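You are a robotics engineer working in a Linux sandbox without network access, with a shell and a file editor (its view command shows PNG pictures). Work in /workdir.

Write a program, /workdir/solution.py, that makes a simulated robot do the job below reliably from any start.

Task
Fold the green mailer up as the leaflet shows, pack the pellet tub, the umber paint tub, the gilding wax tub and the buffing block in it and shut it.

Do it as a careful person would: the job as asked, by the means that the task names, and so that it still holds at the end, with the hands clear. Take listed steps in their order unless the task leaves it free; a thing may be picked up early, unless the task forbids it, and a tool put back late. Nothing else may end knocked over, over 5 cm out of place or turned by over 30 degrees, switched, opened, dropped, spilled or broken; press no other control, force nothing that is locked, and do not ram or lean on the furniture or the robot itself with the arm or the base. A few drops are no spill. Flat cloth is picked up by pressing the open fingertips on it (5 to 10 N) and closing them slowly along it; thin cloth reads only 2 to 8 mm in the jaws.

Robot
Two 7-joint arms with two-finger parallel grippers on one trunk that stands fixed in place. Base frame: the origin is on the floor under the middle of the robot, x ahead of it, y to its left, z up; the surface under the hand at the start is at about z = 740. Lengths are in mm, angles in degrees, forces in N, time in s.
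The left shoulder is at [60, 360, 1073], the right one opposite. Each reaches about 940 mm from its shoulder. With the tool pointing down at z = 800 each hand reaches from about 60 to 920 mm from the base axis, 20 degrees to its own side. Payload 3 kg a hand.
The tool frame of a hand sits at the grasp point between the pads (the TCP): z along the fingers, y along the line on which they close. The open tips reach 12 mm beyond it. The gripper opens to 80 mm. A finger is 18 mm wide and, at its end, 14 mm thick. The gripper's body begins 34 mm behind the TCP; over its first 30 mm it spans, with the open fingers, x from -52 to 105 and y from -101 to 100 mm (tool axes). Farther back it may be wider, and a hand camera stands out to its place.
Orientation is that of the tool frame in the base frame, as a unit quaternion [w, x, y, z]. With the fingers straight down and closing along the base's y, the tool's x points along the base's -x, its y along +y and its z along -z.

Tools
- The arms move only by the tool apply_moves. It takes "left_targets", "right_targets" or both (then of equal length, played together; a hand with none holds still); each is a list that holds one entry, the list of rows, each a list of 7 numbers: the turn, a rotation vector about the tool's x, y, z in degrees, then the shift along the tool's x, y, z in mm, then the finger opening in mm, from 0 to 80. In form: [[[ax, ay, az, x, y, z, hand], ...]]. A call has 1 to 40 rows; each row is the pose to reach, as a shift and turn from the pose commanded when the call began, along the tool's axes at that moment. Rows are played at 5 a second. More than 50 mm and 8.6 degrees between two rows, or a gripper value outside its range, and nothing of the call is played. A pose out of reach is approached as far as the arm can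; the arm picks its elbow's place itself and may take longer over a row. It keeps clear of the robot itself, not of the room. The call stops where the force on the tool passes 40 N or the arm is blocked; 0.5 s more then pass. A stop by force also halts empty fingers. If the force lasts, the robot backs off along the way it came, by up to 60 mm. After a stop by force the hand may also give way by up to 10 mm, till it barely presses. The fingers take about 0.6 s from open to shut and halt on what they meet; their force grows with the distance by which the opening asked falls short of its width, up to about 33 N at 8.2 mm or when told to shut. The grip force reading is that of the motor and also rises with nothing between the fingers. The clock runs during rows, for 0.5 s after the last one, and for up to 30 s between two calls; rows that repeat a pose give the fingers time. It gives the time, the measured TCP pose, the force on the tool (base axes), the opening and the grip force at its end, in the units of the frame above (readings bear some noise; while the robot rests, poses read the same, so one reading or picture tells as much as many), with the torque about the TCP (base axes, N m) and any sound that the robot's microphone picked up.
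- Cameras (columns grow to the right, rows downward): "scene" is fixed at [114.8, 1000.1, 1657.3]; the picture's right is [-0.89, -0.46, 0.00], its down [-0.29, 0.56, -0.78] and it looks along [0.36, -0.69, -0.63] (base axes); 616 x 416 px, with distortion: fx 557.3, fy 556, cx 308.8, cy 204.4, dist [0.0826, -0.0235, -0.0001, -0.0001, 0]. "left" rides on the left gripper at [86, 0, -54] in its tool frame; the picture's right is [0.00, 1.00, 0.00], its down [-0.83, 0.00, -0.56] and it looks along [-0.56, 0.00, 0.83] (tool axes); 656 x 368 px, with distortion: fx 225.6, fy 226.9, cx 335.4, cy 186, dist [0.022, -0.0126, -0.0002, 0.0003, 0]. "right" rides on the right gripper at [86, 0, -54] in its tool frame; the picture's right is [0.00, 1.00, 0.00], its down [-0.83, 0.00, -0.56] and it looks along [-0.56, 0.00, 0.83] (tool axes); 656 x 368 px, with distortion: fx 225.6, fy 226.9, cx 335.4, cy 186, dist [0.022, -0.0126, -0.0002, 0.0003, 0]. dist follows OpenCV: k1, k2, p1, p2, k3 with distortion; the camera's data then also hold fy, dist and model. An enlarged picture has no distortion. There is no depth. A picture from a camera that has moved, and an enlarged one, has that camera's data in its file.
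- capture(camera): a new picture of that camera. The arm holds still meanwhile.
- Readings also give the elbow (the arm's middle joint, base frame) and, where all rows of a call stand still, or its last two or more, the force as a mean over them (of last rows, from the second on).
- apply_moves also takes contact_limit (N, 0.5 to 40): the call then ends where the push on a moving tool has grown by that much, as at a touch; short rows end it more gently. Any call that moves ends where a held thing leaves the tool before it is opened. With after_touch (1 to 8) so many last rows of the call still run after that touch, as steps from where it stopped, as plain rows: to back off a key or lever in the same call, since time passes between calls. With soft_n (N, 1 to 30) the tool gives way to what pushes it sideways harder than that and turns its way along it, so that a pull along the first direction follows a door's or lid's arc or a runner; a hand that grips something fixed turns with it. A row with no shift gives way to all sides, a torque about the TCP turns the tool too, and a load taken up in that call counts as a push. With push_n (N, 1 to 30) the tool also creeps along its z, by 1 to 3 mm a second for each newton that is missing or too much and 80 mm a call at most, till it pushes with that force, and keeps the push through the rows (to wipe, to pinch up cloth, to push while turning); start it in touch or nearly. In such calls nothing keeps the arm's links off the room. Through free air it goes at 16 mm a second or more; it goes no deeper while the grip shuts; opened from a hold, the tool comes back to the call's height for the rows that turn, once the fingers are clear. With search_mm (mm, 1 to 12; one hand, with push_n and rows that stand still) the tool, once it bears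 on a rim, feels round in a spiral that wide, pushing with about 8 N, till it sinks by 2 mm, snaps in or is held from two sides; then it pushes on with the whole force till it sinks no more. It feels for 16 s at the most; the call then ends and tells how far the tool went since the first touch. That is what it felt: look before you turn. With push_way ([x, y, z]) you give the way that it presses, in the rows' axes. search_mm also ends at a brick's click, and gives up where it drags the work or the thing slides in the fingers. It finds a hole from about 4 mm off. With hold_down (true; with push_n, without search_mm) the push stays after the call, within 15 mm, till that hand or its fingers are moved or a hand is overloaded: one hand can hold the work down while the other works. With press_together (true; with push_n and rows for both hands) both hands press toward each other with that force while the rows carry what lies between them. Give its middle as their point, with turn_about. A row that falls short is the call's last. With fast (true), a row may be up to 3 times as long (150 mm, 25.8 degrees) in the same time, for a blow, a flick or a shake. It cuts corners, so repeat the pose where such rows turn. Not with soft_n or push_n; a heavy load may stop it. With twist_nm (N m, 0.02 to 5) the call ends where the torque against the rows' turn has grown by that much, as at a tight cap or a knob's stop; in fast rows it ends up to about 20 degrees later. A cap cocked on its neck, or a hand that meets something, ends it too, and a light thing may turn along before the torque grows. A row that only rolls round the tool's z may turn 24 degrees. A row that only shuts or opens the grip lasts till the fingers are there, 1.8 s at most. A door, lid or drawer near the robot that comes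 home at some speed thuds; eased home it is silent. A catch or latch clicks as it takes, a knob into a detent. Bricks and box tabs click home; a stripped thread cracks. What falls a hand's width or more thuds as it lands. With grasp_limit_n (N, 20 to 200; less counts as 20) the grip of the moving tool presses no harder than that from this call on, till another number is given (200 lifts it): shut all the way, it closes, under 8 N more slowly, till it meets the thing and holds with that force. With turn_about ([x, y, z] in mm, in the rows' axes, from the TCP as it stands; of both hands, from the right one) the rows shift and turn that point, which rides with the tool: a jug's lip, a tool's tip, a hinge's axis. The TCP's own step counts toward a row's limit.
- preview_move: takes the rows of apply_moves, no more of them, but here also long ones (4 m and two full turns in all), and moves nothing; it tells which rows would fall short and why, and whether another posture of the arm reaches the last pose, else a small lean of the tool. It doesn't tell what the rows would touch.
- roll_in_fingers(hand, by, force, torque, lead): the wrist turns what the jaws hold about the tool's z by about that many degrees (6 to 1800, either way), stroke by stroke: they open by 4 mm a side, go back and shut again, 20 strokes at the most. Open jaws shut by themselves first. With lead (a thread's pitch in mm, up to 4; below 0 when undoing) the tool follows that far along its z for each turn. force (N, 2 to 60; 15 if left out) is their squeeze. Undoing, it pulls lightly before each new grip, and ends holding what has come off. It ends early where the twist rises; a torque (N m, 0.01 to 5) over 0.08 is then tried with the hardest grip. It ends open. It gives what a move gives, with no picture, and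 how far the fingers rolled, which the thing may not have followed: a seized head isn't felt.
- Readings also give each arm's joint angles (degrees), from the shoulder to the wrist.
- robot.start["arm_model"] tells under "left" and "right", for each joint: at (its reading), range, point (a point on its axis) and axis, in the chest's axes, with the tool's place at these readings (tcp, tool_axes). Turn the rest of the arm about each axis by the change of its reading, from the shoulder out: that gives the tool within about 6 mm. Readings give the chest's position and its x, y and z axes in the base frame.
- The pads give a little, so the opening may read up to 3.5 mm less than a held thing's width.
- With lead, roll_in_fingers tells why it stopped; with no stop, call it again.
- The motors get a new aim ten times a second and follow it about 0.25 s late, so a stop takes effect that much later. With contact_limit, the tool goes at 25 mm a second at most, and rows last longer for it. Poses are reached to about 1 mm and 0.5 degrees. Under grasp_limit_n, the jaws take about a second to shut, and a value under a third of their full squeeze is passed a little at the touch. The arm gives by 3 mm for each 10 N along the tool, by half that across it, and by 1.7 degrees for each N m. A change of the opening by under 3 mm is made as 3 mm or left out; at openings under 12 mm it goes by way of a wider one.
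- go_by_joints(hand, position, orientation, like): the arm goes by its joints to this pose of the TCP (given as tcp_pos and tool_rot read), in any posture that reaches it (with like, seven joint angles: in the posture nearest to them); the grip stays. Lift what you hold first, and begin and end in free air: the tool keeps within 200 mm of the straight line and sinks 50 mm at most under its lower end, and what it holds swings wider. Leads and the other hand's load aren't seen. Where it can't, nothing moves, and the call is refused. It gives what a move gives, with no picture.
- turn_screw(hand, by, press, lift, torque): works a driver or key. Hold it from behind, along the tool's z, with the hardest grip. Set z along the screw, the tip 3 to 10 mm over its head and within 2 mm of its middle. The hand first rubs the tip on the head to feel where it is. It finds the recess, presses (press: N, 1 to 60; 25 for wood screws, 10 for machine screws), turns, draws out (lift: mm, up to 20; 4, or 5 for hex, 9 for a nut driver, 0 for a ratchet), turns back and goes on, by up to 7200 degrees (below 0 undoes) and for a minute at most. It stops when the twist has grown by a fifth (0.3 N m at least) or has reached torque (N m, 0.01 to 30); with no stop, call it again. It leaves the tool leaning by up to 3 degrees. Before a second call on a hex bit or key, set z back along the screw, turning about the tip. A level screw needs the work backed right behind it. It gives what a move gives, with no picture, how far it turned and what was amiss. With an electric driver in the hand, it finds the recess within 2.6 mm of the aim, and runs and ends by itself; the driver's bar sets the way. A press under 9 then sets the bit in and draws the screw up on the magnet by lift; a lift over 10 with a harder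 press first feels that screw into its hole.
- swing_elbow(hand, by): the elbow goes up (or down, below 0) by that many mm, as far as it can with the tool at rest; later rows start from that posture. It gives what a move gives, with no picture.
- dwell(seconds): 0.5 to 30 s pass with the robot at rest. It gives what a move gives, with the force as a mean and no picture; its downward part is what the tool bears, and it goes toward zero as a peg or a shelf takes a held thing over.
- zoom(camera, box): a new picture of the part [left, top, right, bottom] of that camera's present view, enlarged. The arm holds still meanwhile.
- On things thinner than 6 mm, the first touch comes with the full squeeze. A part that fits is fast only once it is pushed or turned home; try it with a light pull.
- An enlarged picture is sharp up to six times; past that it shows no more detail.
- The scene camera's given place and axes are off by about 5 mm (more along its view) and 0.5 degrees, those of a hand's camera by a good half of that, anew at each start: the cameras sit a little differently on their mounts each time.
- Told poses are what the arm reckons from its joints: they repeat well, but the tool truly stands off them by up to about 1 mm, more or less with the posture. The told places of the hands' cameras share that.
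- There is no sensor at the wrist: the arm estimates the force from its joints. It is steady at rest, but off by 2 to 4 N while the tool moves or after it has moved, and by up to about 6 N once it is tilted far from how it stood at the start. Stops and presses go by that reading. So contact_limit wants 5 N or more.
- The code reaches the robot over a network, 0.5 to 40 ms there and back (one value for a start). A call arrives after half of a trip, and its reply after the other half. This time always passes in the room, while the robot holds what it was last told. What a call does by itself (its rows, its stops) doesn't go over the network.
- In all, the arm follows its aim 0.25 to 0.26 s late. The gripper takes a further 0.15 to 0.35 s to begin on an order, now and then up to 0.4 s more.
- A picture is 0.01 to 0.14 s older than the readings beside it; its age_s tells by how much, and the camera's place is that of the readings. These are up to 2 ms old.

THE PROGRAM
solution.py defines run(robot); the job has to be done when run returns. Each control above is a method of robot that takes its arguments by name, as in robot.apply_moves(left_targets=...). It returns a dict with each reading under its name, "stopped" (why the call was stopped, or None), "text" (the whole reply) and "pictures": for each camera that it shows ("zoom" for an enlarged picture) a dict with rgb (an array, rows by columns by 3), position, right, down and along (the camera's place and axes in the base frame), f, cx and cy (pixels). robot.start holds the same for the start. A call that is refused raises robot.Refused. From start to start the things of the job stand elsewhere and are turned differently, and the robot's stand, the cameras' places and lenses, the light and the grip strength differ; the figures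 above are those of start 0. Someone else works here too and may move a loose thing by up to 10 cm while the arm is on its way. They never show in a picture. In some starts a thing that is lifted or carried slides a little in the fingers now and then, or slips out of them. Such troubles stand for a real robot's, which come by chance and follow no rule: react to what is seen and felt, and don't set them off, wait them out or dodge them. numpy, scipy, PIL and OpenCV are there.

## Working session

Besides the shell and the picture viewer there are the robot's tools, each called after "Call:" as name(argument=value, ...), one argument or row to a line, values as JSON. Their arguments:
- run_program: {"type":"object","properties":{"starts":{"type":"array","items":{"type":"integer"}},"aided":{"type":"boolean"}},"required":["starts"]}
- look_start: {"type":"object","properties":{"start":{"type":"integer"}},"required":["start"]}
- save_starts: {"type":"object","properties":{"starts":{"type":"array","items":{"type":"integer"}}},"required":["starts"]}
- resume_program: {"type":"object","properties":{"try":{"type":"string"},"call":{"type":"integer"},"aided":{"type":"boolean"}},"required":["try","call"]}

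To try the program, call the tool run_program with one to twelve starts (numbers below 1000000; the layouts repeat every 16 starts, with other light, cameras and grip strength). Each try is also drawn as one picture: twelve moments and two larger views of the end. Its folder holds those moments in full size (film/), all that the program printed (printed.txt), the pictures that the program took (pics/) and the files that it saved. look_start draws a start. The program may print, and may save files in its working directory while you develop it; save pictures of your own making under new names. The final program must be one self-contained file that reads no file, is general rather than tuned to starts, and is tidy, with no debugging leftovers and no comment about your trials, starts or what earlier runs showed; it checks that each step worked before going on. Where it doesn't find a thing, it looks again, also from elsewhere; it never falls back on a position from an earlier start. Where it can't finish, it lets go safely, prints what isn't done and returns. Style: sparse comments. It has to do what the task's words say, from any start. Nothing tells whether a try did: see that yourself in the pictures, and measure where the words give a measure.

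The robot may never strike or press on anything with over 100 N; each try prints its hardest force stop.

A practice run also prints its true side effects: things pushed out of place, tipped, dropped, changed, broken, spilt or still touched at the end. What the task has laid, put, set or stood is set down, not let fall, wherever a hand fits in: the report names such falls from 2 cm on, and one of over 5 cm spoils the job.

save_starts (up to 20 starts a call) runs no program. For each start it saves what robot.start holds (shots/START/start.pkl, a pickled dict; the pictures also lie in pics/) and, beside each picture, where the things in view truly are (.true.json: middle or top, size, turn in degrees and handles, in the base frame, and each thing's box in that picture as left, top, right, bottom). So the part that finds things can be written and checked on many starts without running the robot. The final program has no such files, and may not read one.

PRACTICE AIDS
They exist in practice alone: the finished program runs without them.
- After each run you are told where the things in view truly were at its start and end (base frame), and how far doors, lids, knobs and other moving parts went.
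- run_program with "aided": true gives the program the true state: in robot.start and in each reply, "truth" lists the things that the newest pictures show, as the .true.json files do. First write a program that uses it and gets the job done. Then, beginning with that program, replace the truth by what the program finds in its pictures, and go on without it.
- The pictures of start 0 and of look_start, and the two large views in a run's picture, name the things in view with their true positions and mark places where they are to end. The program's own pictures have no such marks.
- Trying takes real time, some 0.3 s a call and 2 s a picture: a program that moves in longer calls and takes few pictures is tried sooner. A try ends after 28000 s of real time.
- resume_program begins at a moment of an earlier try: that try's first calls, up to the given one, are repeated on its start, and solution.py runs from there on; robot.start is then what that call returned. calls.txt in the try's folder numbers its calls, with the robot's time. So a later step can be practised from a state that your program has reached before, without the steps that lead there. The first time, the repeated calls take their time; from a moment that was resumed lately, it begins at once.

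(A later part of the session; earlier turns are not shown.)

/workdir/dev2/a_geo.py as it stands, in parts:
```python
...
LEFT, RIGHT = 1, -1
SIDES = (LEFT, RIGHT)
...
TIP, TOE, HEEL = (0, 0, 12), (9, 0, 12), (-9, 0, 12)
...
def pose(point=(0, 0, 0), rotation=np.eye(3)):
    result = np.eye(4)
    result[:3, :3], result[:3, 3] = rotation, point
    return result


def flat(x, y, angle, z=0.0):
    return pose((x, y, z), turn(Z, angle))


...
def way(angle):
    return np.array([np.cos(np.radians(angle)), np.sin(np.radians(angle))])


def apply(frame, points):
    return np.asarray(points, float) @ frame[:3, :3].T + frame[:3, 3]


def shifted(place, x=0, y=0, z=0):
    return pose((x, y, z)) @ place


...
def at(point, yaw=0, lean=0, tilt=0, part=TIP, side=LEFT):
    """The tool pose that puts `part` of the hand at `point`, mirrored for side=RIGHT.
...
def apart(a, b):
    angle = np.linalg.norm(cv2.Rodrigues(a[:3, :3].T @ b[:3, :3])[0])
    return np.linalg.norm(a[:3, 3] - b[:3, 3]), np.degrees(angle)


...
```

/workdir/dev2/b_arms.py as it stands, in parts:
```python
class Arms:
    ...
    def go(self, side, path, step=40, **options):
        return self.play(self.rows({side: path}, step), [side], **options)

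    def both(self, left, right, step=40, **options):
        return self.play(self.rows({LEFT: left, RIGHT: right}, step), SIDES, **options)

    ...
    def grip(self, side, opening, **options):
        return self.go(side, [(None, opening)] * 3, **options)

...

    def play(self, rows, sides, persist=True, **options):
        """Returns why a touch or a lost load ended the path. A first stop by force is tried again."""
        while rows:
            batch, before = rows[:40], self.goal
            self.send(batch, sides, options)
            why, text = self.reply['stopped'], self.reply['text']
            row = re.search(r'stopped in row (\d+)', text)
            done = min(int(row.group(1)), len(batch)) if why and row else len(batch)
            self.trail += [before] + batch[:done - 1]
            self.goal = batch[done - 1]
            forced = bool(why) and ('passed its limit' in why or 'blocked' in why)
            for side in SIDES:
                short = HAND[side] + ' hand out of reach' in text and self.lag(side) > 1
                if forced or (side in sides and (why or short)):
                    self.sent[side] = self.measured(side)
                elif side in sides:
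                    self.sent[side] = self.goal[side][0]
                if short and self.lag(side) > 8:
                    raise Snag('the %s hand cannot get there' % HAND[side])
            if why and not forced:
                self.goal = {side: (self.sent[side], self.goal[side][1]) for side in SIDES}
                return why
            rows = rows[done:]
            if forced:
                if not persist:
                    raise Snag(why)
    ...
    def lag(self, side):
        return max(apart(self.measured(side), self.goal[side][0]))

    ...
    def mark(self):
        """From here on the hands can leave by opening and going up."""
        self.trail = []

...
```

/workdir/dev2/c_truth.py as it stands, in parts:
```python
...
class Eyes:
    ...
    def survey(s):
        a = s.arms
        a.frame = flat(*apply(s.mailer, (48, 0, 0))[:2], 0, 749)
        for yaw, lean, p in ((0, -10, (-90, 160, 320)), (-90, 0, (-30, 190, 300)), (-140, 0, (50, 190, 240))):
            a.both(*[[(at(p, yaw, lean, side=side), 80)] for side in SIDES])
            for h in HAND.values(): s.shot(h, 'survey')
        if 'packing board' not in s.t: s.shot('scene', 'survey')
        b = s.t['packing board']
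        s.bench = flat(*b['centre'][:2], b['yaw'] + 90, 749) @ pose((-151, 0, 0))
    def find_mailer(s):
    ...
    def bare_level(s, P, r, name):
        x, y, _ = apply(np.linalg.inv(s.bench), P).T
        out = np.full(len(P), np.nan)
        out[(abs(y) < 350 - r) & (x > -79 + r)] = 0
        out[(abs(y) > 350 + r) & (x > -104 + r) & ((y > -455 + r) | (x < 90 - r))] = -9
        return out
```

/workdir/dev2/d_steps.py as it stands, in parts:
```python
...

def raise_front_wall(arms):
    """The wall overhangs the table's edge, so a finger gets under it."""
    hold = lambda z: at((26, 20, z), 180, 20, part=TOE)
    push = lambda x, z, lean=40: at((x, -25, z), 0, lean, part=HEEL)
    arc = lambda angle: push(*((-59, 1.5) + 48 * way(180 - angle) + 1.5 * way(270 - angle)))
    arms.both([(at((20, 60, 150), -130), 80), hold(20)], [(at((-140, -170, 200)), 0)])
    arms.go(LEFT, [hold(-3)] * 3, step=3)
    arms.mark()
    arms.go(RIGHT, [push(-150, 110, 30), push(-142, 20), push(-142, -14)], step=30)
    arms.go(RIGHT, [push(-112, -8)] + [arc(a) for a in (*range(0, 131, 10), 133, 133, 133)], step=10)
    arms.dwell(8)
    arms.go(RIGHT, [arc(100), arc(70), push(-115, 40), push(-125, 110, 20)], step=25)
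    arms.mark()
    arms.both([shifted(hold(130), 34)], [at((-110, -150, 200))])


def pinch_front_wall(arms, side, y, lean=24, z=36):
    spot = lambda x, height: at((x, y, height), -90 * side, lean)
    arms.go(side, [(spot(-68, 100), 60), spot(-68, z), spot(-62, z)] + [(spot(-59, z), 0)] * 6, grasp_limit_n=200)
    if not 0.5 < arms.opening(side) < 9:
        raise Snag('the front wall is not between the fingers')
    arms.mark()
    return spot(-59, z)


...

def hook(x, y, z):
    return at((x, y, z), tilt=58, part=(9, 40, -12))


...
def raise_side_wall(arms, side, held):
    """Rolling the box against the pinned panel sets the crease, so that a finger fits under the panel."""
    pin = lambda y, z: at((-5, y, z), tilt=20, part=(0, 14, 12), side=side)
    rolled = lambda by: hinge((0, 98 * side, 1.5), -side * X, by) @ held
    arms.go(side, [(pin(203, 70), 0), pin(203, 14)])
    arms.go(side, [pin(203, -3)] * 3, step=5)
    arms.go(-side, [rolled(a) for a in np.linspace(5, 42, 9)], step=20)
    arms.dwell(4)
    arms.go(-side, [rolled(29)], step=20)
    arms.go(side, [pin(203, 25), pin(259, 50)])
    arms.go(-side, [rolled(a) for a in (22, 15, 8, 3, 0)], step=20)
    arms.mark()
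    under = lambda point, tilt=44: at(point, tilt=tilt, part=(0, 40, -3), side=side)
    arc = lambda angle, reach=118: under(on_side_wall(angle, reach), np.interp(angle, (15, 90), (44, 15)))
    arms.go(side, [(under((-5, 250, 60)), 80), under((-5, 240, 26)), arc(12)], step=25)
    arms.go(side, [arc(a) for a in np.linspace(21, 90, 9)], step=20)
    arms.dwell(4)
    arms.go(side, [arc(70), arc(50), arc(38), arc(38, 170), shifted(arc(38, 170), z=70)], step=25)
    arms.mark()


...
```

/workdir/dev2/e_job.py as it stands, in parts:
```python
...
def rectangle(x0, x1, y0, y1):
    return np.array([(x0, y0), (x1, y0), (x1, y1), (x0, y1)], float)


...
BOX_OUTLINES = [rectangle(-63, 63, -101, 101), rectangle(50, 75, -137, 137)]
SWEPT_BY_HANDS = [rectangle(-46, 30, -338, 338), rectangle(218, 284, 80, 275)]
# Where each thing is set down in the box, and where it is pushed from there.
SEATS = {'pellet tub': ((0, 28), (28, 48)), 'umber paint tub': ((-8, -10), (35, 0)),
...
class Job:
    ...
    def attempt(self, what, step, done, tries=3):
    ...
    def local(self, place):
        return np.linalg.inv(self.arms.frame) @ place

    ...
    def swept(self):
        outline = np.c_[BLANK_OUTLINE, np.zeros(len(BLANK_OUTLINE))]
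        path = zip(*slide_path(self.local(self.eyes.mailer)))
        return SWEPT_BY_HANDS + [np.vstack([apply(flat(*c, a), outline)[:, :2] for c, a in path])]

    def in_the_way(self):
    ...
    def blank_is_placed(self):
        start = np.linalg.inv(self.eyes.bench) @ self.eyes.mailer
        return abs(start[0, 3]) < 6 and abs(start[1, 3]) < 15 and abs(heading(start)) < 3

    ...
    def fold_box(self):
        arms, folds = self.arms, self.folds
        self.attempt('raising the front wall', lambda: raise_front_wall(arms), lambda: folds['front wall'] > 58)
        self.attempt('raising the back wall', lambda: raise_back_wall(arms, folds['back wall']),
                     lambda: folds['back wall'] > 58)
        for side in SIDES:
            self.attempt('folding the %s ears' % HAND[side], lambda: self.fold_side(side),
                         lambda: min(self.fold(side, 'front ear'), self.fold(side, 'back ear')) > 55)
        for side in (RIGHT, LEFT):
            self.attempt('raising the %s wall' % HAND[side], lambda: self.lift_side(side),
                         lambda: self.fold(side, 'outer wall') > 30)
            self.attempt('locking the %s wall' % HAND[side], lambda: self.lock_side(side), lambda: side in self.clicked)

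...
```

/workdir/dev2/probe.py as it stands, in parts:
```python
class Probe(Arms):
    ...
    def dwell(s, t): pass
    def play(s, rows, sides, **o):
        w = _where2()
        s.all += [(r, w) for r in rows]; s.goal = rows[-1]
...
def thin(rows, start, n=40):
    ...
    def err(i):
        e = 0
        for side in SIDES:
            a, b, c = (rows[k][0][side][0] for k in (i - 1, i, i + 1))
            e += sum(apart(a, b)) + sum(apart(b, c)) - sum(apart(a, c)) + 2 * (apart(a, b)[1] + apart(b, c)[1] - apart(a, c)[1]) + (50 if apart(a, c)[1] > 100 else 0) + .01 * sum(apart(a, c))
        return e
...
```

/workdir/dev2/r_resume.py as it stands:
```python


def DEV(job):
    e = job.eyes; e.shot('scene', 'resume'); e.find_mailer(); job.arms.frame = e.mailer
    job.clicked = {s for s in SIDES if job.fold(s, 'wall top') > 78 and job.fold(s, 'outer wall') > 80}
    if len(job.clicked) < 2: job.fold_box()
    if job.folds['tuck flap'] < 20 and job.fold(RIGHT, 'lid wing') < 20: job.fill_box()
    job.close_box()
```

Call:
run_program(
  starts=[6],
  aided=true,
)

```text
start 6: the program ran to its end; ended at 7 s after 61 calls; force stops 0; side effects: none; picture: runs/064_start6/film.png
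truly, at the start (base frame, mm): green mailer middle [439.0, -25.0, 750.0], turned -90.0 degrees; pellet tub middle [563.0, 235.0, 764.0], turned -109.0 degrees; green mailer inside top [443.0, -25.0, 752.0], turned -90.0 degrees; umber paint tub middle [391.0, -387.0, 759.0], turned -177.0 degrees; gilding wax tub middle [611.0, -311.0, 760.0], turned -109.0 degrees; buffing block middle [538.0, -353.0, 760.0], turned -58.0 degrees; green mailer left outer wall middle [439.0, 103.0, 750.0], turned to 0.0 degrees (shut 90.0, open 0.0); green mailer left back ear middle [525.0, 96.0, 750.0], turned to 0.0 degrees (shut 90.0, open 0.0); green mailer left wall top middle [439.0, 135.0, 750.0], turned to -0.0 degrees (shut 90.0, open 0.0); green mailer left inner wall middle [439.0, 167.0, 750.0], turned to -0.0 degrees (shut 90.0, open 0.0); green mailer back wall middle [527.0, -25.0, 750.0], turned to -0.0 degrees (shut 90.0, open 0.0); packing board middle [530.0, -25.0, 744.0], turned -90.0 degrees; green mailer left front ear middle [352.0, 96.0, 750.0], turned to -0.0 degrees (shut 90.0, open 0.0); green mailer left lid wing middle [614.0, 83.0, 750.0], turned to 0.0 degrees (shut 90.0, open 0.0); dial thermometer middle [588.0, -555.0, 801.0], turned -90.0 degrees; green mailer front wall middle [351.0, -25.0, 750.0], turned to 0.0 degrees (shut 90.0, open 0.0)
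truly, at the end (base frame, mm): green mailer middle [439.0, -25.0, 750.0], turned -90.0 degrees; pellet tub middle [563.0, 235.0, 764.0], turned -109.0 degrees; green mailer inside top [443.0, -25.0, 752.0], turned -90.0 degrees; umber paint tub middle [391.0, -387.0, 759.0], turned -177.0 degrees; gilding wax tub middle [611.0, -311.0, 760.0], turned -109.0 degrees; buffing block middle [538.0, -353.0, 760.0], turned -58.0 degrees; green mailer right outer wall middle [439.0, -153.0, 750.0], turned to 0.0 degrees (shut 90.0, open 0.0); green mailer right wall top middle [439.0, -185.0, 750.0], turned to -0.0 degrees (shut 90.0, open 0.0); green mailer right front ear middle [352.0, -146.0, 750.0], turned to -0.0 degrees (shut 90.0, open 0.0); green mailer left inner wall middle [439.0, 167.0, 750.0], turned to -0.0 degrees (shut 90.0, open 0.0); green mailer right back ear middle [525.0, -146.0, 750.0], turned to 0.0 degrees (shut 90.0, open 0.0); green mailer front wall middle [351.0, -25.0, 750.0], turned to 0.0 degrees (shut 90.0, open 0.0); green mailer right inner wall middle [439.0, -217.0, 750.0], turned to -0.0 degrees (shut 90.0, open 0.0); green mailer back wall middle [527.0, -25.0, 750.0], turned to -0.0 degrees (shut 90.0, open 0.0); green mailer left wall top middle [439.0, 135.0, 750.0], turned to -0.0 degrees (shut 90.0, open 0.0); packing board middle [530.0, -25.0, 744.0], turned -90.0 degrees
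truly, parts that move: green mailer left outer wall turns from 90 (shut) to 0 (open) degrees: 0 at the start, 0 to 0 on the way, 0 at the end; green mailer left back ear turns from 90 (shut) to 0 (open) degrees: 0 at the start, 0 to 0 on the way, 0 at the end; green mailer left wall top turns from 90 (shut) to 0 (open) degrees: -0 at the start, -0 to -0 on the way, -0 at the end; green mailer left inner wall turns from 90 (shut) to 0 (open) degrees: -0 at the start, -0 to -0 on the way, -0 at the end; green mailer back wall turns from 90 (shut) to 0 (open) degrees: -0 at the start, -0 to -0 on the way, -0 at the end; green mailer left front ear turns from 90 (shut) to 0 (open) degrees: -0 at the start, -0 to -0 on the way, -0 at the end; green mailer left lid wing turns from 90 (shut) to 0 (open) degrees: 0 at the start, 0 to 0 on the way, 0 at the end; green mailer front wall turns from 90 (shut) to 0 (open) degrees: 0 at the start, 0 to 0 on the way, 0 at the end
[0.1, 0.1, 1072.8]
-40 18 - - - - -
-40 22 286b - - - -
-40 26 298b - - - -
-40 30 310b 292j - - -
-40 35 310b 310b - - -
-40 40 316j 310j 310j - -
100 18 - - - - -
100 22 286b - - - -
100 26 298b - - - -
100 30 310b 298b - - -
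100 35 310b 310b - - -
100 40 310b 310b 310b - -
DONE
```

```bash
cd /workdir
python3 - <<'E'
s=open('/workdir/dev2/d_steps.py').read()
a=s.index("def raise_front_wall"); b=s.index("def pinch_front_wall")
s=s[:a]+'''def raise_front_wall(arms):
    """The wall overhangs the table's edge, so a finger gets under it."""
    hold = lambda z: at((26, 20, z), 180, 20, part=TOE)
    push = lambda x, z, lean: at((x, -15, z), 0, lean, part=HEEL)
    arc = lambda angle: push(*((-59, 1.5) + 48 * way(180 - angle) + 1.5 * way(270 - angle)), min(29 + angle / 3, 40))
    arms.both([(at((20, 60, 150), -130), 80), hold(20)], [(at((-126, -170, 200)), 0)])
    arms.go(LEFT, [hold(-4.5)] * 3, step=3)
    arms.mark()
    arms.go(RIGHT, [push(-126, 70, 20), push(-126, 10, 20)])
    arms.go(RIGHT, [push(-126, -22, 20), push(-109, -22, 20), push(-109, -10, 25)], step=8)
    arms.go(RIGHT, [arc(a) for a in (*range(0, 131, 10), 131, 131)], step=10)
    arms.dwell(8)
    arms.go(RIGHT, [arc(100), arc(70), push(-105, 55, 35), push(-110, 110, 15)], step=25)
    arms.mark()
    arms.both([shifted(hold(130), 34)], [at((-110, -150, 200))])


'''+s[b:]
s=s.replace('''def hook(x, y, z):''','''def slide_box(arms, goal):
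    held = pinch_front_wall(arms, RIGHT, -30, 10)
    arms.go(RIGHT, [goal @ held] * 2, step=15)
    arms.grip(RIGHT, 44)
    arms.go(RIGHT, [goal @ shifted(held, -7, 0, 70)])


def hook(x, y, z):''')
s=s.replace("arms.go(-side, [rolled(a) for a in np.linspace(5, 42, 9)], step=20)","arms.go(-side, [rolled(a) for a in np.linspace(5, 42, 9)], step=20, slack=20)")
open('/workdir/dev2/d_steps.py','w').write(s)
s=open('/workdir/dev2/b_arms.py').read()
s=s.replace("def play(self, rows, sides, persist=True, **options):","def play(self, rows, sides, slack=8, **options):").replace('''        while rows:
            batch, before''','''        persist = True
        while rows:
            batch, before''').replace("self.lag(side) > 8:","self.lag(side) > slack:")
open('/workdir/dev2/b_arms.py','w').write(s)
s=open('/workdir/dev2/e_job.py').read()
s=s.replace('''SWEPT_BY_HANDS = [rectangle(-46, 30, -338, 338), rectangle(218, 284, 80, 275)]
''','''EASY_REACH = 520
''')
s=s.replace('''        return SWEPT_BY_HANDS + [np.vstack([apply(flat(*c, a), outline)[:, :2] for c, a in path])]
''','''        back = self.way_back()
        return [np.vstack([apply(flat(*c, a), outline)[:, :2] for c, a in path]), rectangle(218, 284, 80, 275),
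                rectangle(-60, back + 60, -224, 224), rectangle(back - 46, back + 30, -338, 338)]

    def way_back(self):
        return max(EASY_REACH - self.eyes.bench[0, 3], 0)
''')
s=s.replace('''        for side in SIDES:
            self.attempt('folding the %s ears\'''','''        place = self.eyes.bench @ pose((self.way_back(), 0, 0))
        self.attempt('sliding the mailer within easy reach', lambda: slide_box(arms, self.local(place)),
                     lambda: max(apart(place, self.eyes.mailer)) < 9)
        for side in SIDES:
            self.attempt('folding the %s ears\'''')
s=s.replace("abs(start[0, 3]) < 6 and","abs(start[0, 3]) < 5 and")
open('/workdir/dev2/e_job.py','w').write(s)
s=open('/workdir/dev2/c_truth.py').read()
s=s.replace("pose((-151, 0, 0))","pose((-158, 0, 0))").replace("x > -79 + r","x > -72 + r").replace("x > -104 + r","x > -97 + r")
open('/workdir/dev2/c_truth.py','w').write(s)
s=open('/workdir/dev2/r_resume.py').read()
s=s.replace("    job.clicked","    b = e.t['packing board']; e.bench = flat(*b['centre'][:2], b['yaw'] + 90, 749) @ pose((-158, 0, 0))\n    job.clicked")
open('/workdir/dev2/r_resume.py','w').write(s)
E
./mk2.sh
```

```text
(no output)
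```

Call:
run_program(
  starts=[9,6,1,5],
  aided=true,
)

```text
start 9: the program ran to its end; ended at 645 s after 307 calls; force stops 2, the hardest at 45 N; side effects: none; picture: runs/065_start9/film.png
truly, at the start (base frame, mm): green mailer middle [548.0, 164.0, 750.0], turned -89.0 degrees; pellet tub middle [699.0, 447.0, 764.0], turned -168.0 degrees; green mailer inside top [552.0, 164.0, 752.0], turned -89.0 degrees; umber paint tub middle [690.0, -82.0, 762.0], turned 137.0 degrees; gilding wax tub middle [480.0, -99.0, 760.0], turned 167.0 degrees; buffing block middle [696.0, -161.0, 760.0], turned -86.0 degrees; green mailer left outer wall middle [545.0, 291.0, 750.0], turned to 0.0 degrees (shut 90.0, open 0.0); green mailer left front ear middle [458.0, 283.0, 750.0], turned to -0.0 degrees (shut 90.0, open 0.0); green mailer left wall top middle [544.0, 324.0, 750.0], turned to -0.0 degrees (shut 90.0, open 0.0); green mailer left inner wall middle [543.0, 355.0, 750.0], turned to -0.0 degrees (shut 90.0, open 0.0); green mailer front wall middle [460.0, 162.0, 750.0], turned to 0.0 degrees (shut 90.0, open 0.0); green mailer left back ear middle [632.0, 287.0, 750.0], turned to 0.0 degrees (shut 90.0, open 0.0); green mailer right inner wall middle [552.0, -28.0, 750.0], turned to -0.0 degrees (shut 90.0, open 0.0); green mailer back wall middle [636.0, 166.0, 750.0], turned to -0.0 degrees (shut 90.0, open 0.0); packing board middle [639.0, 166.0, 744.0], turned -89.0 degrees; green mailer right wall top middle [551.0, 4.0, 750.0], turned to -0.0 degrees (shut 90.0, open 0.0)
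truly, at the end (base frame, mm): green mailer left wall top middle [544.0, 259.0, 808.0], turned to 91.3 degrees (shut 90.0, open 0.0); green mailer right wall top middle [548.0, 68.0, 809.0], turned to 83.5 degrees (shut 90.0, open 0.0); green mailer left lid wing middle [545.0, 248.0, 785.0], turned to 95.7 degrees (shut 90.0, open 0.0); green mailer right lid wing middle [547.0, 78.0, 785.0], turned to 95.7 degrees (shut 90.0, open 0.0); green mailer left outer wall middle [544.0, 262.0, 780.0], turned to 89.5 degrees (shut 90.0, open 0.0); green mailer right outer wall middle [548.0, 65.0, 780.0], turned to 89.6 degrees (shut 90.0, open 0.0); green mailer left inner wall middle [544.0, 255.0, 780.0], turned to 88.0 degrees (shut 90.0, open 0.0); green mailer right inner wall middle [548.0, 72.0, 781.0], turned to 95.8 degrees (shut 90.0, open 0.0); green mailer lid middle [546.0, 163.0, 806.0], turned to 90.9 degrees (shut 90.0, open 0.0); green mailer front wall middle [487.0, 162.0, 779.0], turned to 89.2 degrees (shut 90.0, open 0.0); green mailer tuck flap middle [490.0, 162.0, 779.0], turned to 88.7 degrees (shut 90.0, open 0.0); green mailer back wall middle [604.0, 164.0, 780.0], turned to 91.2 degrees (shut 90.0, open 0.0); packing board middle [640.0, 166.0, 744.0], turned -89.0 degrees
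truly, parts that move: green mailer left outer wall turns from 90 (shut) to 0 (open) degrees: 0 at the start, -0.3 to 90.4 on the way, 89.5 at the end; green mailer left front ear turns from 90 (shut) to 0 (open) degrees: -0 at the start, -0 to 143.3 on the way, 89.5 at the end; green mailer left wall top turns from 90 (shut) to 0 (open) degrees: -0 at the start, -0 to 99.3 on the way, 91.3 at the end; green mailer left inner wall turns from 90 (shut) to 0 (open) degrees: -0 at the start, -0 to 108.5 on the way, 88 at the end; green mailer front wall turns from 90 (shut) to 0 (open) degrees: 0 at the start, 0 to 121.7 on the way, 89.2 at the end; green mailer left back ear turns from 90 (shut) to 0 (open) degrees: 0 at the start, -1.1 to 138.8 on the way, 89.5 at the end; green mailer right inner wall turns from 90 (shut) to 0 (open) degrees: -0 at the start, -0 to 102.5 on the way, 95.8 at the end; green mailer back wall turns from 90 (shut) to 0 (open) degrees: -0 at the start, -0.4 to 91.2 on the way, 91.2 at the end
height 0.1
DONE

start 6: the program ran to its end; ended at 66 s after 50 calls; force stops 0; side effects: none; picture: runs/065_start6/film.png
truly, at the start (base frame, mm): green mailer middle [439.0, -25.0, 750.0], turned -90.0 degrees; pellet tub middle [563.0, 235.0, 764.0], turned -109.0 degrees; green mailer inside top [443.0, -25.0, 752.0], turned -90.0 degrees; umber paint tub middle [391.0, -387.0, 759.0], turned -177.0 degrees; gilding wax tub middle [611.0, -311.0, 760.0], turned -109.0 degrees; buffing block middle [538.0, -353.0, 760.0], turned -58.0 degrees; green mailer left outer wall middle [439.0, 103.0, 750.0], turned to 0.0 degrees (shut 90.0, open 0.0); green mailer left back ear middle [525.0, 96.0, 750.0], turned to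 0.0 degrees (shut 90.0, open 0.0); green mailer left wall top middle [439.0, 135.0, 750.0], turned to -0.0 degrees (shut 90.0, open 0.0); green mailer left inner wall middle [439.0, 167.0, 750.0], turned to -0.0 degrees (shut 90.0, open 0.0); green mailer back wall middle [527.0, -25.0, 750.0], turned to -0.0 degrees (shut 90.0, open 0.0); packing board middle [530.0, -25.0, 744.0], turned -90.0 degrees; green mailer left front ear middle [352.0, 96.0, 750.0], turned to -0.0 degrees (shut 90.0, open 0.0); green mailer left lid wing middle [614.0, 83.0, 750.0], turned to 0.0 degrees (shut 90.0, open 0.0); dial thermometer middle [588.0, -555.0, 801.0], turned -90.0 degrees; green mailer front wall middle [351.0, -25.0, 750.0], turned to 0.0 degrees (shut 90.0, open 0.0)
truly, at the end (base frame, mm): green mailer middle [375.0, -24.0, 750.0], turned -89.0 degrees; pellet tub middle [588.0, 291.0, 764.0], turned -109.0 degrees; green mailer inside top [379.0, -24.0, 752.0], turned -89.0 degrees; umber paint tub middle [391.0, -387.0, 759.0], turned -177.0 degrees; buffing block middle [540.0, -421.0, 751.0], turned -58.0 degrees; green mailer right front ear middle [289.0, -146.0, 751.0], turned to 0.4 degrees (shut 90.0, open 0.0); green mailer left back ear middle [460.0, 97.0, 751.0], turned to 0.2 degrees (shut 90.0, open 0.0); green mailer right wall top middle [376.0, -184.0, 751.0], turned to 0.0 degrees (shut 90.0, open 0.0); green mailer right inner wall middle [376.0, -216.0, 751.0], turned to 0.0 degrees (shut 90.0, open 0.0); green mailer right outer wall middle [376.0, -152.0, 751.0], turned to 0.0 degrees (shut 90.0, open 0.0); green mailer left wall top middle [373.0, 135.0, 751.0], turned to 0.0 degrees (shut 90.0, open 0.0); green mailer left inner wall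 middle [373.0, 167.0, 751.0], turned to 0.0 degrees (shut 90.0, open 0.0); green mailer left outer wall middle [373.0, 103.0, 751.0], turned to 0.0 degrees (shut 90.0, open 0.0); green mailer left lid wing middle [549.0, 85.0, 750.0], turned to 0.0 degrees (shut 90.0, open 0.0); green mailer front wall middle [287.0, -25.0, 750.0], turned to -0.0 degrees (shut 90.0, open 0.0); green mailer back wall middle [463.0, -24.0, 750.0], turned to -0.0 degrees (shut 90.0, open 0.0)
truly, parts that move: green mailer left outer wall turns from 90 (shut) to 0 (open) degrees: 0 at the start, 0 to 0 on the way, 0 at the end; green mailer left back ear turns from 90 (shut) to 0 (open) degrees: 0 at the start, 0 to 0.2 on the way, 0.2 at the end; green mailer left wall top turns from 90 (shut) to 0 (open) degrees: -0 at the start, -0 to -0 on the way, 0 at the end; green mailer left inner wall turns from 90 (shut) to 0 (open) degrees: -0 at the start, -0 to -0 on the way, 0 at the end; green mailer back wall turns from 90 (shut) to 0 (open) degrees: -0 at the start, -0 to -0 on the way, -0 at the end; green mailer left front ear turns from 90 (shut) to 0 (open) degrees: -0 at the start, -0 to -0 on the way, -0 at the end; green mailer left lid wing turns from 90 (shut) to 0 (open) degrees: 0 at the start, 0 to 0 on the way, 0 at the end; green mailer front wall turns from 90 (shut) to 0 (open) degrees: 0 at the start, 0 to 0 on the way, -0 at the end
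sliding the blank to the table edge: the right hand cannot get there
Not done: the right hand cannot get there at call 50

start 1: the program ran to its end; ended at 445 s after 205 calls; force stops 2, the hardest at 55 N; side effects: none; picture: runs/065_start1/film.png
truly, at the start (base frame, mm): green mailer middle [489.0, 192.0, 750.0], turned -91.0 degrees; pellet tub middle [633.0, 459.0, 764.0], turned -80.0 degrees; green mailer inside top [493.0, 192.0, 752.0], turned -91.0 degrees; umber paint tub middle [396.0, -13.0, 762.0], turned -24.0 degrees; gilding wax tub middle [609.0, -58.0, 760.0], turned 69.0 degrees; buffing block middle [613.0, -133.0, 760.0], turned -61.0 degrees; green mailer left outer wall middle [490.0, 320.0, 750.0], turned to 0.0 degrees (shut 90.0, open 0.0); green mailer left wall top middle [491.0, 352.0, 750.0], turned to -0.0 degrees (shut 90.0, open 0.0); green mailer left back ear middle [577.0, 312.0, 750.0], turned to 0.0 degrees (shut 90.0, open 0.0); green mailer left inner wall middle [491.0, 384.0, 750.0], turned to -0.0 degrees (shut 90.0, open 0.0); dial thermometer middle [638.0, -355.0, 801.0], turned -90.0 degrees; green mailer left front ear middle [404.0, 315.0, 750.0], turned to -0.0 degrees (shut 90.0, open 0.0); green mailer back wall middle [577.0, 191.0, 750.0], turned to -0.0 degrees (shut 90.0, open 0.0); green mailer left lid wing middle [666.0, 298.0, 750.0], turned to 0.0 degrees (shut 90.0, open 0.0); packing board middle [580.0, 191.0, 744.0], turned -91.0 degrees; green mailer front wall middle [401.0, 194.0, 750.0], turned to 0.0 degrees (shut 90.0, open 0.0)
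truly, at the end (base frame, mm): green mailer middle [537.0, 188.0, 750.0], turned -92.0 degrees; pellet tub middle [603.0, 459.0, 764.0], turned -80.0 degrees; green mailer inside top [541.0, 188.0, 752.0], turned -92.0 degrees; umber paint tub middle [395.0, -58.0, 762.0], turned -24.0 degrees; gilding wax tub middle [609.0, -58.0, 760.0], turned 69.0 degrees; buffing block middle [613.0, -133.0, 760.0], turned -61.0 degrees; green mailer tuck flap middle [605.0, 186.0, 948.0], turned to -0.4 degrees (shut 90.0, open 0.0); green mailer right lid wing middle [597.0, 77.0, 867.0], turned to 1.0 degrees (shut 90.0, open 0.0); green mailer left lid wing middle [606.0, 294.0, 867.0], turned to -1.1 degrees (shut 90.0, open 0.0); green mailer left inner wall middle [543.0, 354.0, 808.0], turned to 29.4 degrees (shut 90.0, open 0.0); green mailer right wall top middle [533.0, 93.0, 809.0], turned to 82.0 degrees (shut 90.0, open 0.0); green mailer lid middle [601.0, 186.0, 866.0], turned to -0.3 degrees (shut 90.0, open 0.0); green mailer left wall top middle [543.0, 340.0, 780.0], turned to 10.4 degrees (shut 90.0, open 0.0); green mailer left front ear middle [508.0, 287.0, 778.0], turned to 83.8 degrees (shut 90.0, open 0.0); green mailer right outer wall middle [533.0, 90.0, 780.0], turned to 89.6 degrees (shut 90.0, open 0.0); green mailer right inner wall middle [533.0, 97.0, 781.0], turned to 97.2 degrees (shut 90.0, open 0.0)
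truly, parts that move: green mailer left outer wall turns from 90 (shut) to 0 (open) degrees: 0 at the start, -0.2 to 40.9 on the way, 24.7 at the end; green mailer left wall top turns from 90 (shut) to 0 (open) degrees: -0 at the start, -0 to 24.8 on the way, 10.4 at the end; green mailer left back ear turns from 90 (shut) to 0 (open) degrees: 0 at the start, -1.1 to 138.7 on the way, 79.7 at the end; green mailer left inner wall turns from 90 (shut) to 0 (open) degrees: -0 at the start, -0 to 52.9 on the way, 29.4 at the end; green mailer left front ear turns from 90 (shut) to 0 (open) degrees: -0 at the start, -0 to 144 on the way, 83.8 at the end; green mailer back wall turns from 90 (shut) to 0 (open) degrees: -0 at the start, -0.5 to 88.1 on the way, 87.6 at the end; green mailer left lid wing turns from 90 (shut) to 0 (open) degrees: 0 at the start, -1.5 to 0.3 on the way, -1.1 at the end; green mailer front wall turns from 90 (shut) to 0 (open) degrees: 0 at the start, 0 to 119.9 on the way, 89.9 at the end
height 0.0
Not done: raising the left wall at call 205

start 5: the program ran to its end; ended at 105 s after 60 calls; force stops 1, the hardest at 40 N; side effects: none; picture: runs/065_start5/film.png
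truly, at the start (base frame, mm): green mailer middle [683.0, -24.0, 750.0], turned 37.0 degrees; pellet tub middle [664.0, 293.0, 764.0], turned -177.0 degrees; green mailer inside top [681.0, -20.0, 752.0], turned 37.0 degrees; umber paint tub middle [743.0, -279.0, 762.0], turned -91.0 degrees; gilding wax tub middle [693.0, -345.0, 756.0], turned 87.0 degrees; buffing block middle [565.0, -351.0, 756.0], turned 172.0 degrees; green mailer tuck flap middle [528.0, 182.0, 750.0], turned to -0.0 degrees (shut 90.0, open 0.0); green mailer lid middle [578.0, 116.0, 750.0], turned to 0.0 degrees (shut 90.0, open 0.0); green mailer right lid wing middle [664.0, 182.0, 750.0], turned to 0.0 degrees (shut 90.0, open 0.0); dial thermometer middle [738.0, -505.0, 801.0], turned -90.0 degrees; green mailer back wall middle [630.0, 47.0, 750.0], turned to -0.0 degrees (shut 90.0, open 0.0); green mailer left lid wing middle [491.0, 51.0, 750.0], turned to 0.0 degrees (shut 90.0, open 0.0); green mailer right back ear middle [727.0, 118.0, 750.0], turned to 0.0 degrees (shut 90.0, open 0.0); green mailer left front ear middle [639.0, -166.0, 750.0], turned to -0.0 degrees (shut 90.0, open 0.0); packing board middle [687.0, 20.0, 744.0], turned -89.0 degrees; green mailer left inner wall middle [530.0, -139.0, 750.0], turned to -0.0 degrees (shut 90.0, open 0.0)
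truly, at the end (base frame, mm): green mailer middle [645.0, 37.0, 751.0], turned -2.0 degrees; pellet tub middle [654.0, 354.0, 764.0], turned 168.0 degrees; green mailer inside top [645.0, 41.0, 752.0], turned -2.0 degrees; umber paint tub middle [743.0, -279.0, 762.0], turned -91.0 degrees; gilding wax tub middle [693.0, -345.0, 756.0], turned 87.0 degrees; buffing block middle [565.0, -352.0, 756.0], turned 173.0 degrees; green mailer left back ear middle [527.0, 127.0, 750.0], turned to 0.0 degrees (shut 90.0, open 0.0); green mailer left outer wall middle [518.0, 41.0, 751.0], turned to 0.0 degrees (shut 90.0, open 0.0); green mailer left wall top middle [486.0, 42.0, 751.0], turned to 0.0 degrees (shut 90.0, open 0.0); green mailer left lid wing middle [543.0, 216.0, 751.0], turned to 0.1 degrees (shut 90.0, open 0.0); green mailer left inner wall middle [454.0, 43.0, 751.0], turned to -0.1 degrees (shut 90.0, open 0.0); green mailer right front ear middle [763.0, -54.0, 751.0], turned to 0.9 degrees (shut 90.0, open 0.0); green mailer back wall middle [648.0, 125.0, 750.0], turned to 0.0 degrees (shut 90.0, open 0.0); green mailer right wall top middle [805.0, 31.0, 751.0], turned to 0.3 degrees (shut 90.0, open 0.0); green mailer right inner wall middle [837.0, 30.0, 751.0], turned to 0.2 degrees (shut 90.0, open 0.0); green mailer right outer wall middle [773.0, 32.0, 751.0], turned to -0.0 degrees (shut 90.0, open 0.0)
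truly, parts that move: green mailer tuck flap turns from 90 (shut) to 0 (open) degrees: -0 at the start, -0 to -0 on the way, 0 at the end; green mailer lid turns from 90 (shut) to 0 (open) degrees: 0 at the start, 0 to 0.3 on the way, 0.2 at the end; green mailer right lid wing turns from 90 (shut) to 0 (open) degrees: 0 at the start, 0 to 0.8 on the way, 0.8 at the end; green mailer back wall turns from 90 (shut) to 0 (open) degrees: -0 at the start, -0.1 to 0.1 on the way, 0 at the end; green mailer left lid wing turns from 90 (shut) to 0 (open) degrees: 0 at the start, 0 to 0.1 on the way, 0.1 at the end; green mailer right back ear turns from 90 (shut) to 0 (open) degrees: 0 at the start, 0 to 1.4 on the way, 0.9 at the end; green mailer left front ear turns from 90 (shut) to 0 (open) degrees: -0 at the start, -0.1 to 0.1 on the way, -0 at the end; green mailer left inner wall turns from 90 (shut) to 0 (open) degrees: -0 at the start, -0.1 to -0 on the way, -0.1 at the end
sliding the blank to the table edge: the left hand cannot get there
sliding the blank to the table edge: the right hand cannot get there
height 0.6
sliding the blank to the table edge: the right hand cannot get there
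sliding the blank to the table edge: the right hand cannot get there
Not done: the right hand cannot get there at call 59
```

```bash
cd /workdir; f(){ cut -c1-$2 runs/065_start$1/log.txt | sed 's/ (1 is at the shoulder)//; s/out of reach/OOR/'; }; f 6 270 | tail -14; echo; f 5 270 | grep -A40 drag_blank | head -42
```

```text
34 move_aside:765 M[67,0,1] y0 r[168,-396,4]F[0,1,0]w48
35 move_aside:766 M[67,0,1] y0 r[168,-396,110]F[0,0,0]w48
36 look_for_things:699 M[67,0,1] y0 r[10,-290,290]F[-1,2,1]w80
38 look:684 M[67,0,1] y0 l[-60,180,330]F[2,1,0]w80 r[-60,-180,330]F[0,1,-1]w80
41 drag_blank:296 M[67,0,1] y0 l[152,168,14]F[0,1,1]w0 r[-18,-168,14]F[-2,1,1]w0
42 drag_blank:299 M[67,0,1] y0 l[152,168,0]F[0,1,0]w0  >> stopped in row 9 (left hand): the force on the tool changed by as much as was asked; the commanded pose now lies on the row's line,as far along as the tool got
43 drag_blank:301 M[67,0,1] y0 l[152,169,0]F[0,0,0]w0
44 drag_blank:299 M[67,0,1] y0 r[-18,-168,0]F[0,0,1]w0  >> stopped in row 9 (right hand): the force on the tool changed by as much as was asked; the commanded pose now lies on the row's line,as far along as the tool got
45 drag_blank:301 M[67,0,1] y0 r[-18,-168,0]F[0,0,1]w0
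46 drag_blank:303 M[2,0,2] y1 l[76,160,1]F[2,2,-1]w0 r[-76,-160,1]F[0,-1,1]w0
47 drag_blank:305 M[3,1,1] y1 l[80,163,41]F[0,1,-1]w0 r[-80,-164,38]F[0,2,0]w0  >> right hand OOR: row 2 (row 2: joint 4 at its end; short by 4.0 mm and 0.0 degrees)
48 back_out:223 M[3,1,1] y1 l[80,164,33]F[1,0,1]w0 r[-81,-162,40]F[-1,1,1]w0  >> right hand OOR: row 1 (row 1: joint 4 at its end; short by 5.0 mm and 0.0 degrees)
49 back_out:227 M[3,1,1] y1 l[80,164,33]F[1,0,1]w40 r[-81,-162,40]F[-1,1,1]w40
50 back_out:228 M[3,1,1] y1 l[81,165,70]F[1,0,-1]w40 r[-80,-162,42]F[-2,1,1]w40  >> right hand OOR: row 1 (row 1: joint 4 at its end; short by 28.0 mm and 0.0 degrees)

17 drag_blank:296 M[153,-44,1] y126 l[239,123,14]F[2,-1,2]w0 r[68,-212,14]F[0,0,0]w0
18 drag_blank:299 M[153,-44,1] y126 l[239,123,1]F[2,1,3]w0  >> stopped in row 9 (left hand): the force on the tool changed by as much as was asked; the commanded pose now lies on the row's line,as far along as the tool got
19 drag_blank:301 M[153,-44,1] y126 l[239,124,0]F[2,0,2]w0
20 drag_blank:299 M[153,-44,1] y126 r[68,-211,0]F[0,0,1]w0  >> stopped in row 9 (right hand): the force on the tool changed by as much as was asked; the commanded pose now lies on the row's line,as far along as the tool got
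21 drag_blank:301 M[153,-44,1] y126 r[68,-211,0]F[0,0,1]w0
22 drag_blank:303 M[130,-51,1] y98 l[276,46,1]F[3,1,1]w0 r[-18,-147,1]F[0,0,0]w0  >> left hand OOR: row 23 (row 23: the arm is stretched; short by 5.0 mm and 1.0 degrees)
23 back_out:223 M[123,-38,2] y93 l[277,45,2]F[7,3,1]w0 r[-31,-121,1]F[-4,-5,1]w0  >> left hand OOR: row 3 (row 3: the arm is stretched; short by 4.0 mm and 1.0 degrees)
24 back_out:227 M[122,-19,2] y93 pel[141,292,15] l[279,45,3]F[11,6,2]w40 r[-33,-122,0]F[-11,-5,3]w39
25 back_out:228 M[126,2,2] y92 pel[138,314,15] l[277,44,122]F[0,2,2]w40 r[-54,13,121]F[1,0,0]w40
26 look:684 M[126,2,2] y92 l[-60,178,329]F[2,2,-1]w80 r[-111,-18,330]F[0,0,0]w80
29 drag_blank:296 M[126,2,2] y92 l[-46,78,14]F[1,0,1]w0 r[236,-152,14]F[1,1,1]w0
30 drag_blank:299 M[126,2,2] y92 l[-46,78,1]F[1,1,2]w0  >> stopped in row 9 (left hand): the force on the tool changed by as much as was asked; the commanded pose now lies on the row's line,as far along as the tool got
31 drag_blank:301 M[126,2,2] y92 l[-45,80,1]F[2,1,1]w0
32 drag_blank:299 M[126,2,2] y92 r[236,-153,0]F[0,1,2]w0  >> stopped in row 9 (right hand): the force on the tool changed by as much as was asked; the commanded pose now lies on the row's line,as far along as the tool got
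33 drag_blank:301 M[131,10,2] y96 pel[136,322,15] r[277,-100,0]F[0,0,0]w0  >> right hand OOR: row 4 (row 4: the arm is stretched; short by 10.0 mm and 4.0 degrees)
34 back_out:227 M[128,19,2] y101 pel[131,335,15] l[-46,80,1]F[-1,2,3]w40 r[278,-102,1]F[3,-1,0]w40
35 back_out:228 M[128,18,2] y101 l[-45,79,119]F[2,1,0]w40 r[278,-101,121]F[0,1,0]w40
36 look:684 M[128,18,2] y101 l[-60,179,329]F[1,1,2]w80 r[-60,-179,330]F[-1,1,0]w80
39 drag_blank:296 M[128,18,2] y101 l[277,134,12]F[3,1,0]w0 r[-21,-97,14]F[1,1,0]w0
40 drag_blank:299 M[128,18,2] y101 l[277,134,1]F[2,2,2]w0  >> stopped in row 8 (left hand): the force on the tool changed by as much as was asked; the commanded pose now lies on the row's line,as far along as the tool got
41 drag_blank:301 M[128,18,2] y101 l[277,133,1]F[1,3,1]w0
42 drag_blank:299 M[128,18,2] y101 r[-21,-98,0]F[0,0,2]w0  >> stopped in row 9 (right hand): the force on the tool changed by as much as was asked; the commanded pose now lies on the row's line,as far along as the tool got
43 drag_blank:301 M[128,18,2] y101 r[-20,-97,0]F[0,0,1]w0
44 drag_blank:303 M[116,17,2] y87 l[279,82,1]F[1,3,3]w0 r[-47,-49,1]F[2,-1,0]w0
45 drag_blank:305 M[116,17,2] y87 l[284,85,120]F[2,1,1]w0 r[-52,-52,119]F[0,1,0]w0
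46 look:684 M[116,17,2] y87 l[-61,179,329]F[3,1,2]w80 r[-60,-179,330]F[1,0,0]w80
49 drag_blank:296 M[116,17,2] y87 l[-47,110,149]F[1,0,2]w0 r[276,-79,151]F[0,0,1]w0  >> right hand OOR: row 11 (row 11: the arm is stretched; short by 4.0 mm and 1.0 degrees)
50 back_out:223 M[116,17,2] y87 l[-47,110,180]F[2,0,2]w0 r[276,-78,67]F[0,0,0]w0  >> right hand OOR: row 10 (row 10: the arm is stretched; short by 10.0 mm and 0.0 degrees)
51 back_out:227 M[116,17,2] y87 l[-47,110,180]F[2,0,1]w80 r[277,-77,67]F[0,0,0]w80
52 back_out:228 M[116,17,2] y87 l[23,119,90]F[1,0,0]w80 r[275,-78,187]F[0,1,-2]w80
53 look:684 M[116,17,2] y87 l[-47,111,180]F[3,0,0]w80 r[-59,-180,330]F[0,-1,0]w80
56 drag_blank:296 M[116,17,2] y87 l[22,120,4]F[2,0,1]w10 r[274,-78,154]F[0,0,0]w0  >> right hand OOR: row 11 (row 11: the arm is stretched; short by 5.0 mm and 1.0 degrees) | stopped in row 12 (left hand): the force on the tool passed its limit at 40 N
57 back_out:223 M[116,18,2] y87 l[-47,110,150]F[4,1,1]w0 r[277,-78,151]F[0,0,0]w0  >> right hand OOR: row 17 (row 17: the arm is stretched; short by 3.0 mm and 0.0 degrees)
58 back_out:227 M[116,18,2] y87 l[-48,109,150]F[4,2,0]w80 r[277,-78,151]F[0,0,0]w80
59 back_out:228 M[116,18,2] y87 l[-21,112,117]F[2,-1,1]w80 r[275,-79,175]F[0,0,0]w80  >> right hand OOR: row 4 (row 4: the arm is stretched; short by 9.0 mm and 0.0 degrees)
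```

```bash
cd /workdir && f(){ cut -c1-$2 runs/065_start$1/log.txt | sed 's/ (1 is at the shoulder)//; s/out of reach/OOR/'; }; f 1 250 | grep raise_front; f 1 250 | awk '/click_side/{c=1} c' | sed -n '4,24p'; echo; f 9 250 | grep -n "stopped\|OOR\|raise_front"
```

```text
51 raise_front_wall:314 M[0,0,1] y0 l[18,21,23]F[-1,-1,0]w80 r[-125,-171,199]F[1,0,-2]w0
52 raise_front_wall:315 M[0,0,1] y0 l[17,21,6]F[-8,3,23]w80
53 raise_front_wall:317 M[0,0,1] y0 l[17,21,6]F[-8,2,24]w80 r[-134,-16,7]F[1,0,0]w0
54 raise_front_wall:318 M[1,0,1] y0 FW=3 l[18,21,6]F[-4,1,22]w80 r[-118,-15,-14]F[-2,0,-3]w0
55 raise_front_wall:319 M[9,-2,1] y1 FW=0 r[-120,-13,-13]F[-1,2,0]w0  >> stopped in row 2 (left hand): the force on the tool passed its limit at 55 N
56 raise_front_wall:319 M[13,-3,1] y1 FW=120 l[22,19,5]F[1,3,22]w80 r[-33,-16,34]F[-3,2,0]w0
57 raise_front_wall:320 M[13,-3,1] y1 l[22,19,5]F[1,2,22]w80
58 raise_front_wall:321 M[13,-3,1] y1 FW=70 l[22,19,5]F[1,2,22]w80 r[-115,-18,107]F[1,2,-2]w0
59 raise_front_wall:323 M[12,-3,1] y1 l[52,20,132]F[1,0,-1]w80 r[-107,-152,199]F[-2,1,-1]w0
147 click_side_wall:485 M[1,-4,1] y0 RIW=97 RWT=82 r[1,-98,20]F[0,1,-1]w20
148 lock_side:818 M[1,-4,1] y0 r[2,-98,93]F[0,1,0]w30
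149 lock_side:823 M[1,-4,1] y0 BW=87 l[3,89,63]F[-1,1,7]w45 r[-37,-222,199]F[1,0,-2]w30
150 leave_level:455 M[1,-4,1] y0 l[-48,239,218]F[1,1,0]w46
151 look:684 M[1,-4,1] y0 l[-58,178,329]F[-1,2,0]w80 r[-56,-182,329]F[2,2,0]w80
154 pinch_front_wall:328 M[5,-2,2] y-1 FW=90 r[-55,-63,35]F[0,1,0]w3
155 raise_side_wall:414 M[4,-2,2] y0 l[-4,189,18]F[1,-1,0]w0
156 raise_side_wall:415 M[4,-2,2] y-1 l[-4,189,6]F[-4,-2,13]w0
157 raise_side_wall:416 M[8,19,63] y0 t34 FW=86 LFE=75 LOW=28 LWT=6 l[-2,192,6]F[2,4,11]w0 r[-55,-14,126]F[-9,-12,7]w3  >> right hand OOR: row 9 (row 9: the arm would meet the other arm; short by 15.0 mm and 5.0 degrees)
158 raise_side_wall:417 M[6,19,61] y-1 t35 FW=89 LBE=79 LFE=83 LOW=32 LWT=3 l[-2,192,6]F[1,3,12]w0
159 raise_side_wall:418 M[4,14,49] y-2 t29 LOW=29 LWT=-0 l[-2,192,6]F[1,4,11]w0 r[-57,-22,107]F[3,-5,4]w3
160 raise_side_wall:419 M[2,18,48] y-1 t28 l[-4,245,54]F[1,-1,0]w0
161 raise_side_wall:420 M[0,6,2] y-1 FW=91 LOW=14 r[-60,-55,34]F[0,1,5]w3
162 raise_side_wall:424 M[0,6,2] y-1 l[-4,173,41]F[-1,1,0]w80
163 raise_side_wall:425 M[0,6,2] y-1 LIW=7 LWT=8 l[-4,56,115]F[-1,0,0]w80
164 raise_side_wall:426 M[0,6,2] y-1
165 raise_side_wall:427 M[0,6,2] y-1 LIW=1 l[-4,190,185]F[0,0,0]w80
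166 let_go:336 M[0,6,1] y-1 r[-60,-55,34]F[0,-1,0]w44
167 let_go:337 M[0,6,1] y-1 r[-67,-57,102]F[0,0,-1]w44
168 look:684 M[0,6,1] y-1 LFE=87 LWT=1 l[-59,179,329]F[0,1,-1]w80 r[-58,-180,325]F[-1,1,-1]w80
171 pinch_front_wall:328 M[-1,-1,2] y-1 r[-60,-55,32]F[-2,-1,-1]w3

28:42 drag_blank:299 M[67,0,1] y0 l[152,168,0]F[0,-1,1]w0  >> stopped in row 9 (left hand): the force on the tool changed by as much as was asked; the commanded pose now lies on the row's line,as far along as the tool got
30:44 drag_blank:299 M[67,0,1] y0 r[-18,-169,1]F[-2,0,2]w0  >> stopped in row 9 (right hand): the force on the tool changed by as much as was asked; the commanded pose now lies on the row's line,as far along as the tool got
35:51 raise_front_wall:314 M[0,0,2] y0 l[17,20,24]F[0,2,0]w80 r[-126,-169,201]F[0,0,0]w0
36:52 raise_front_wall:315 M[0,0,1] y0 l[17,21,5]F[-7,4,21]w80
37:53 raise_front_wall:317 M[0,0,1] y0 l[17,21,5]F[-7,4,20]w80 r[-135,-15,7]F[0,-1,1]w0
38:54 raise_front_wall:318 M[1,-1,1] y0 FW=3 l[19,20,6]F[-3,1,17]w80 r[-118,-15,-14]F[-2,-1,-2]w0
39:55 raise_front_wall:319 M[7,-2,1] y1 FW=1 r[-121,-12,-12]F[-4,3,-2]w0  >> stopped in row 2 (left hand): the force on the tool passed its limit at 45 N
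40:56 raise_front_wall:319 M[12,-4,1] y2 FW=122 l[23,18,5]F[-1,3,19]w80 r[-32,-17,34]F[-2,-1,2]w0
41:57 raise_front_wall:320 M[12,-4,1] y2 l[23,18,5]F[0,3,19]w80
42:58 raise_front_wall:321 M[12,-4,1] y2 FW=71 l[23,18,5]F[-1,3,19]w80 r[-115,-18,106]F[0,-1,0]w0
43:59 raise_front_wall:323 M[11,-4,1] y2 l[53,18,132]F[1,-2,-1]w80 r[-107,-153,198]F[-1,1,0]w0
140:172 roll_side_wall:471 M[5,-2,2] y-1 LOW=56 l[-3,193,73]F[0,2,1]w50  >> stopped in row 15 (left hand): the force on the tool passed its limit at 40 N
```

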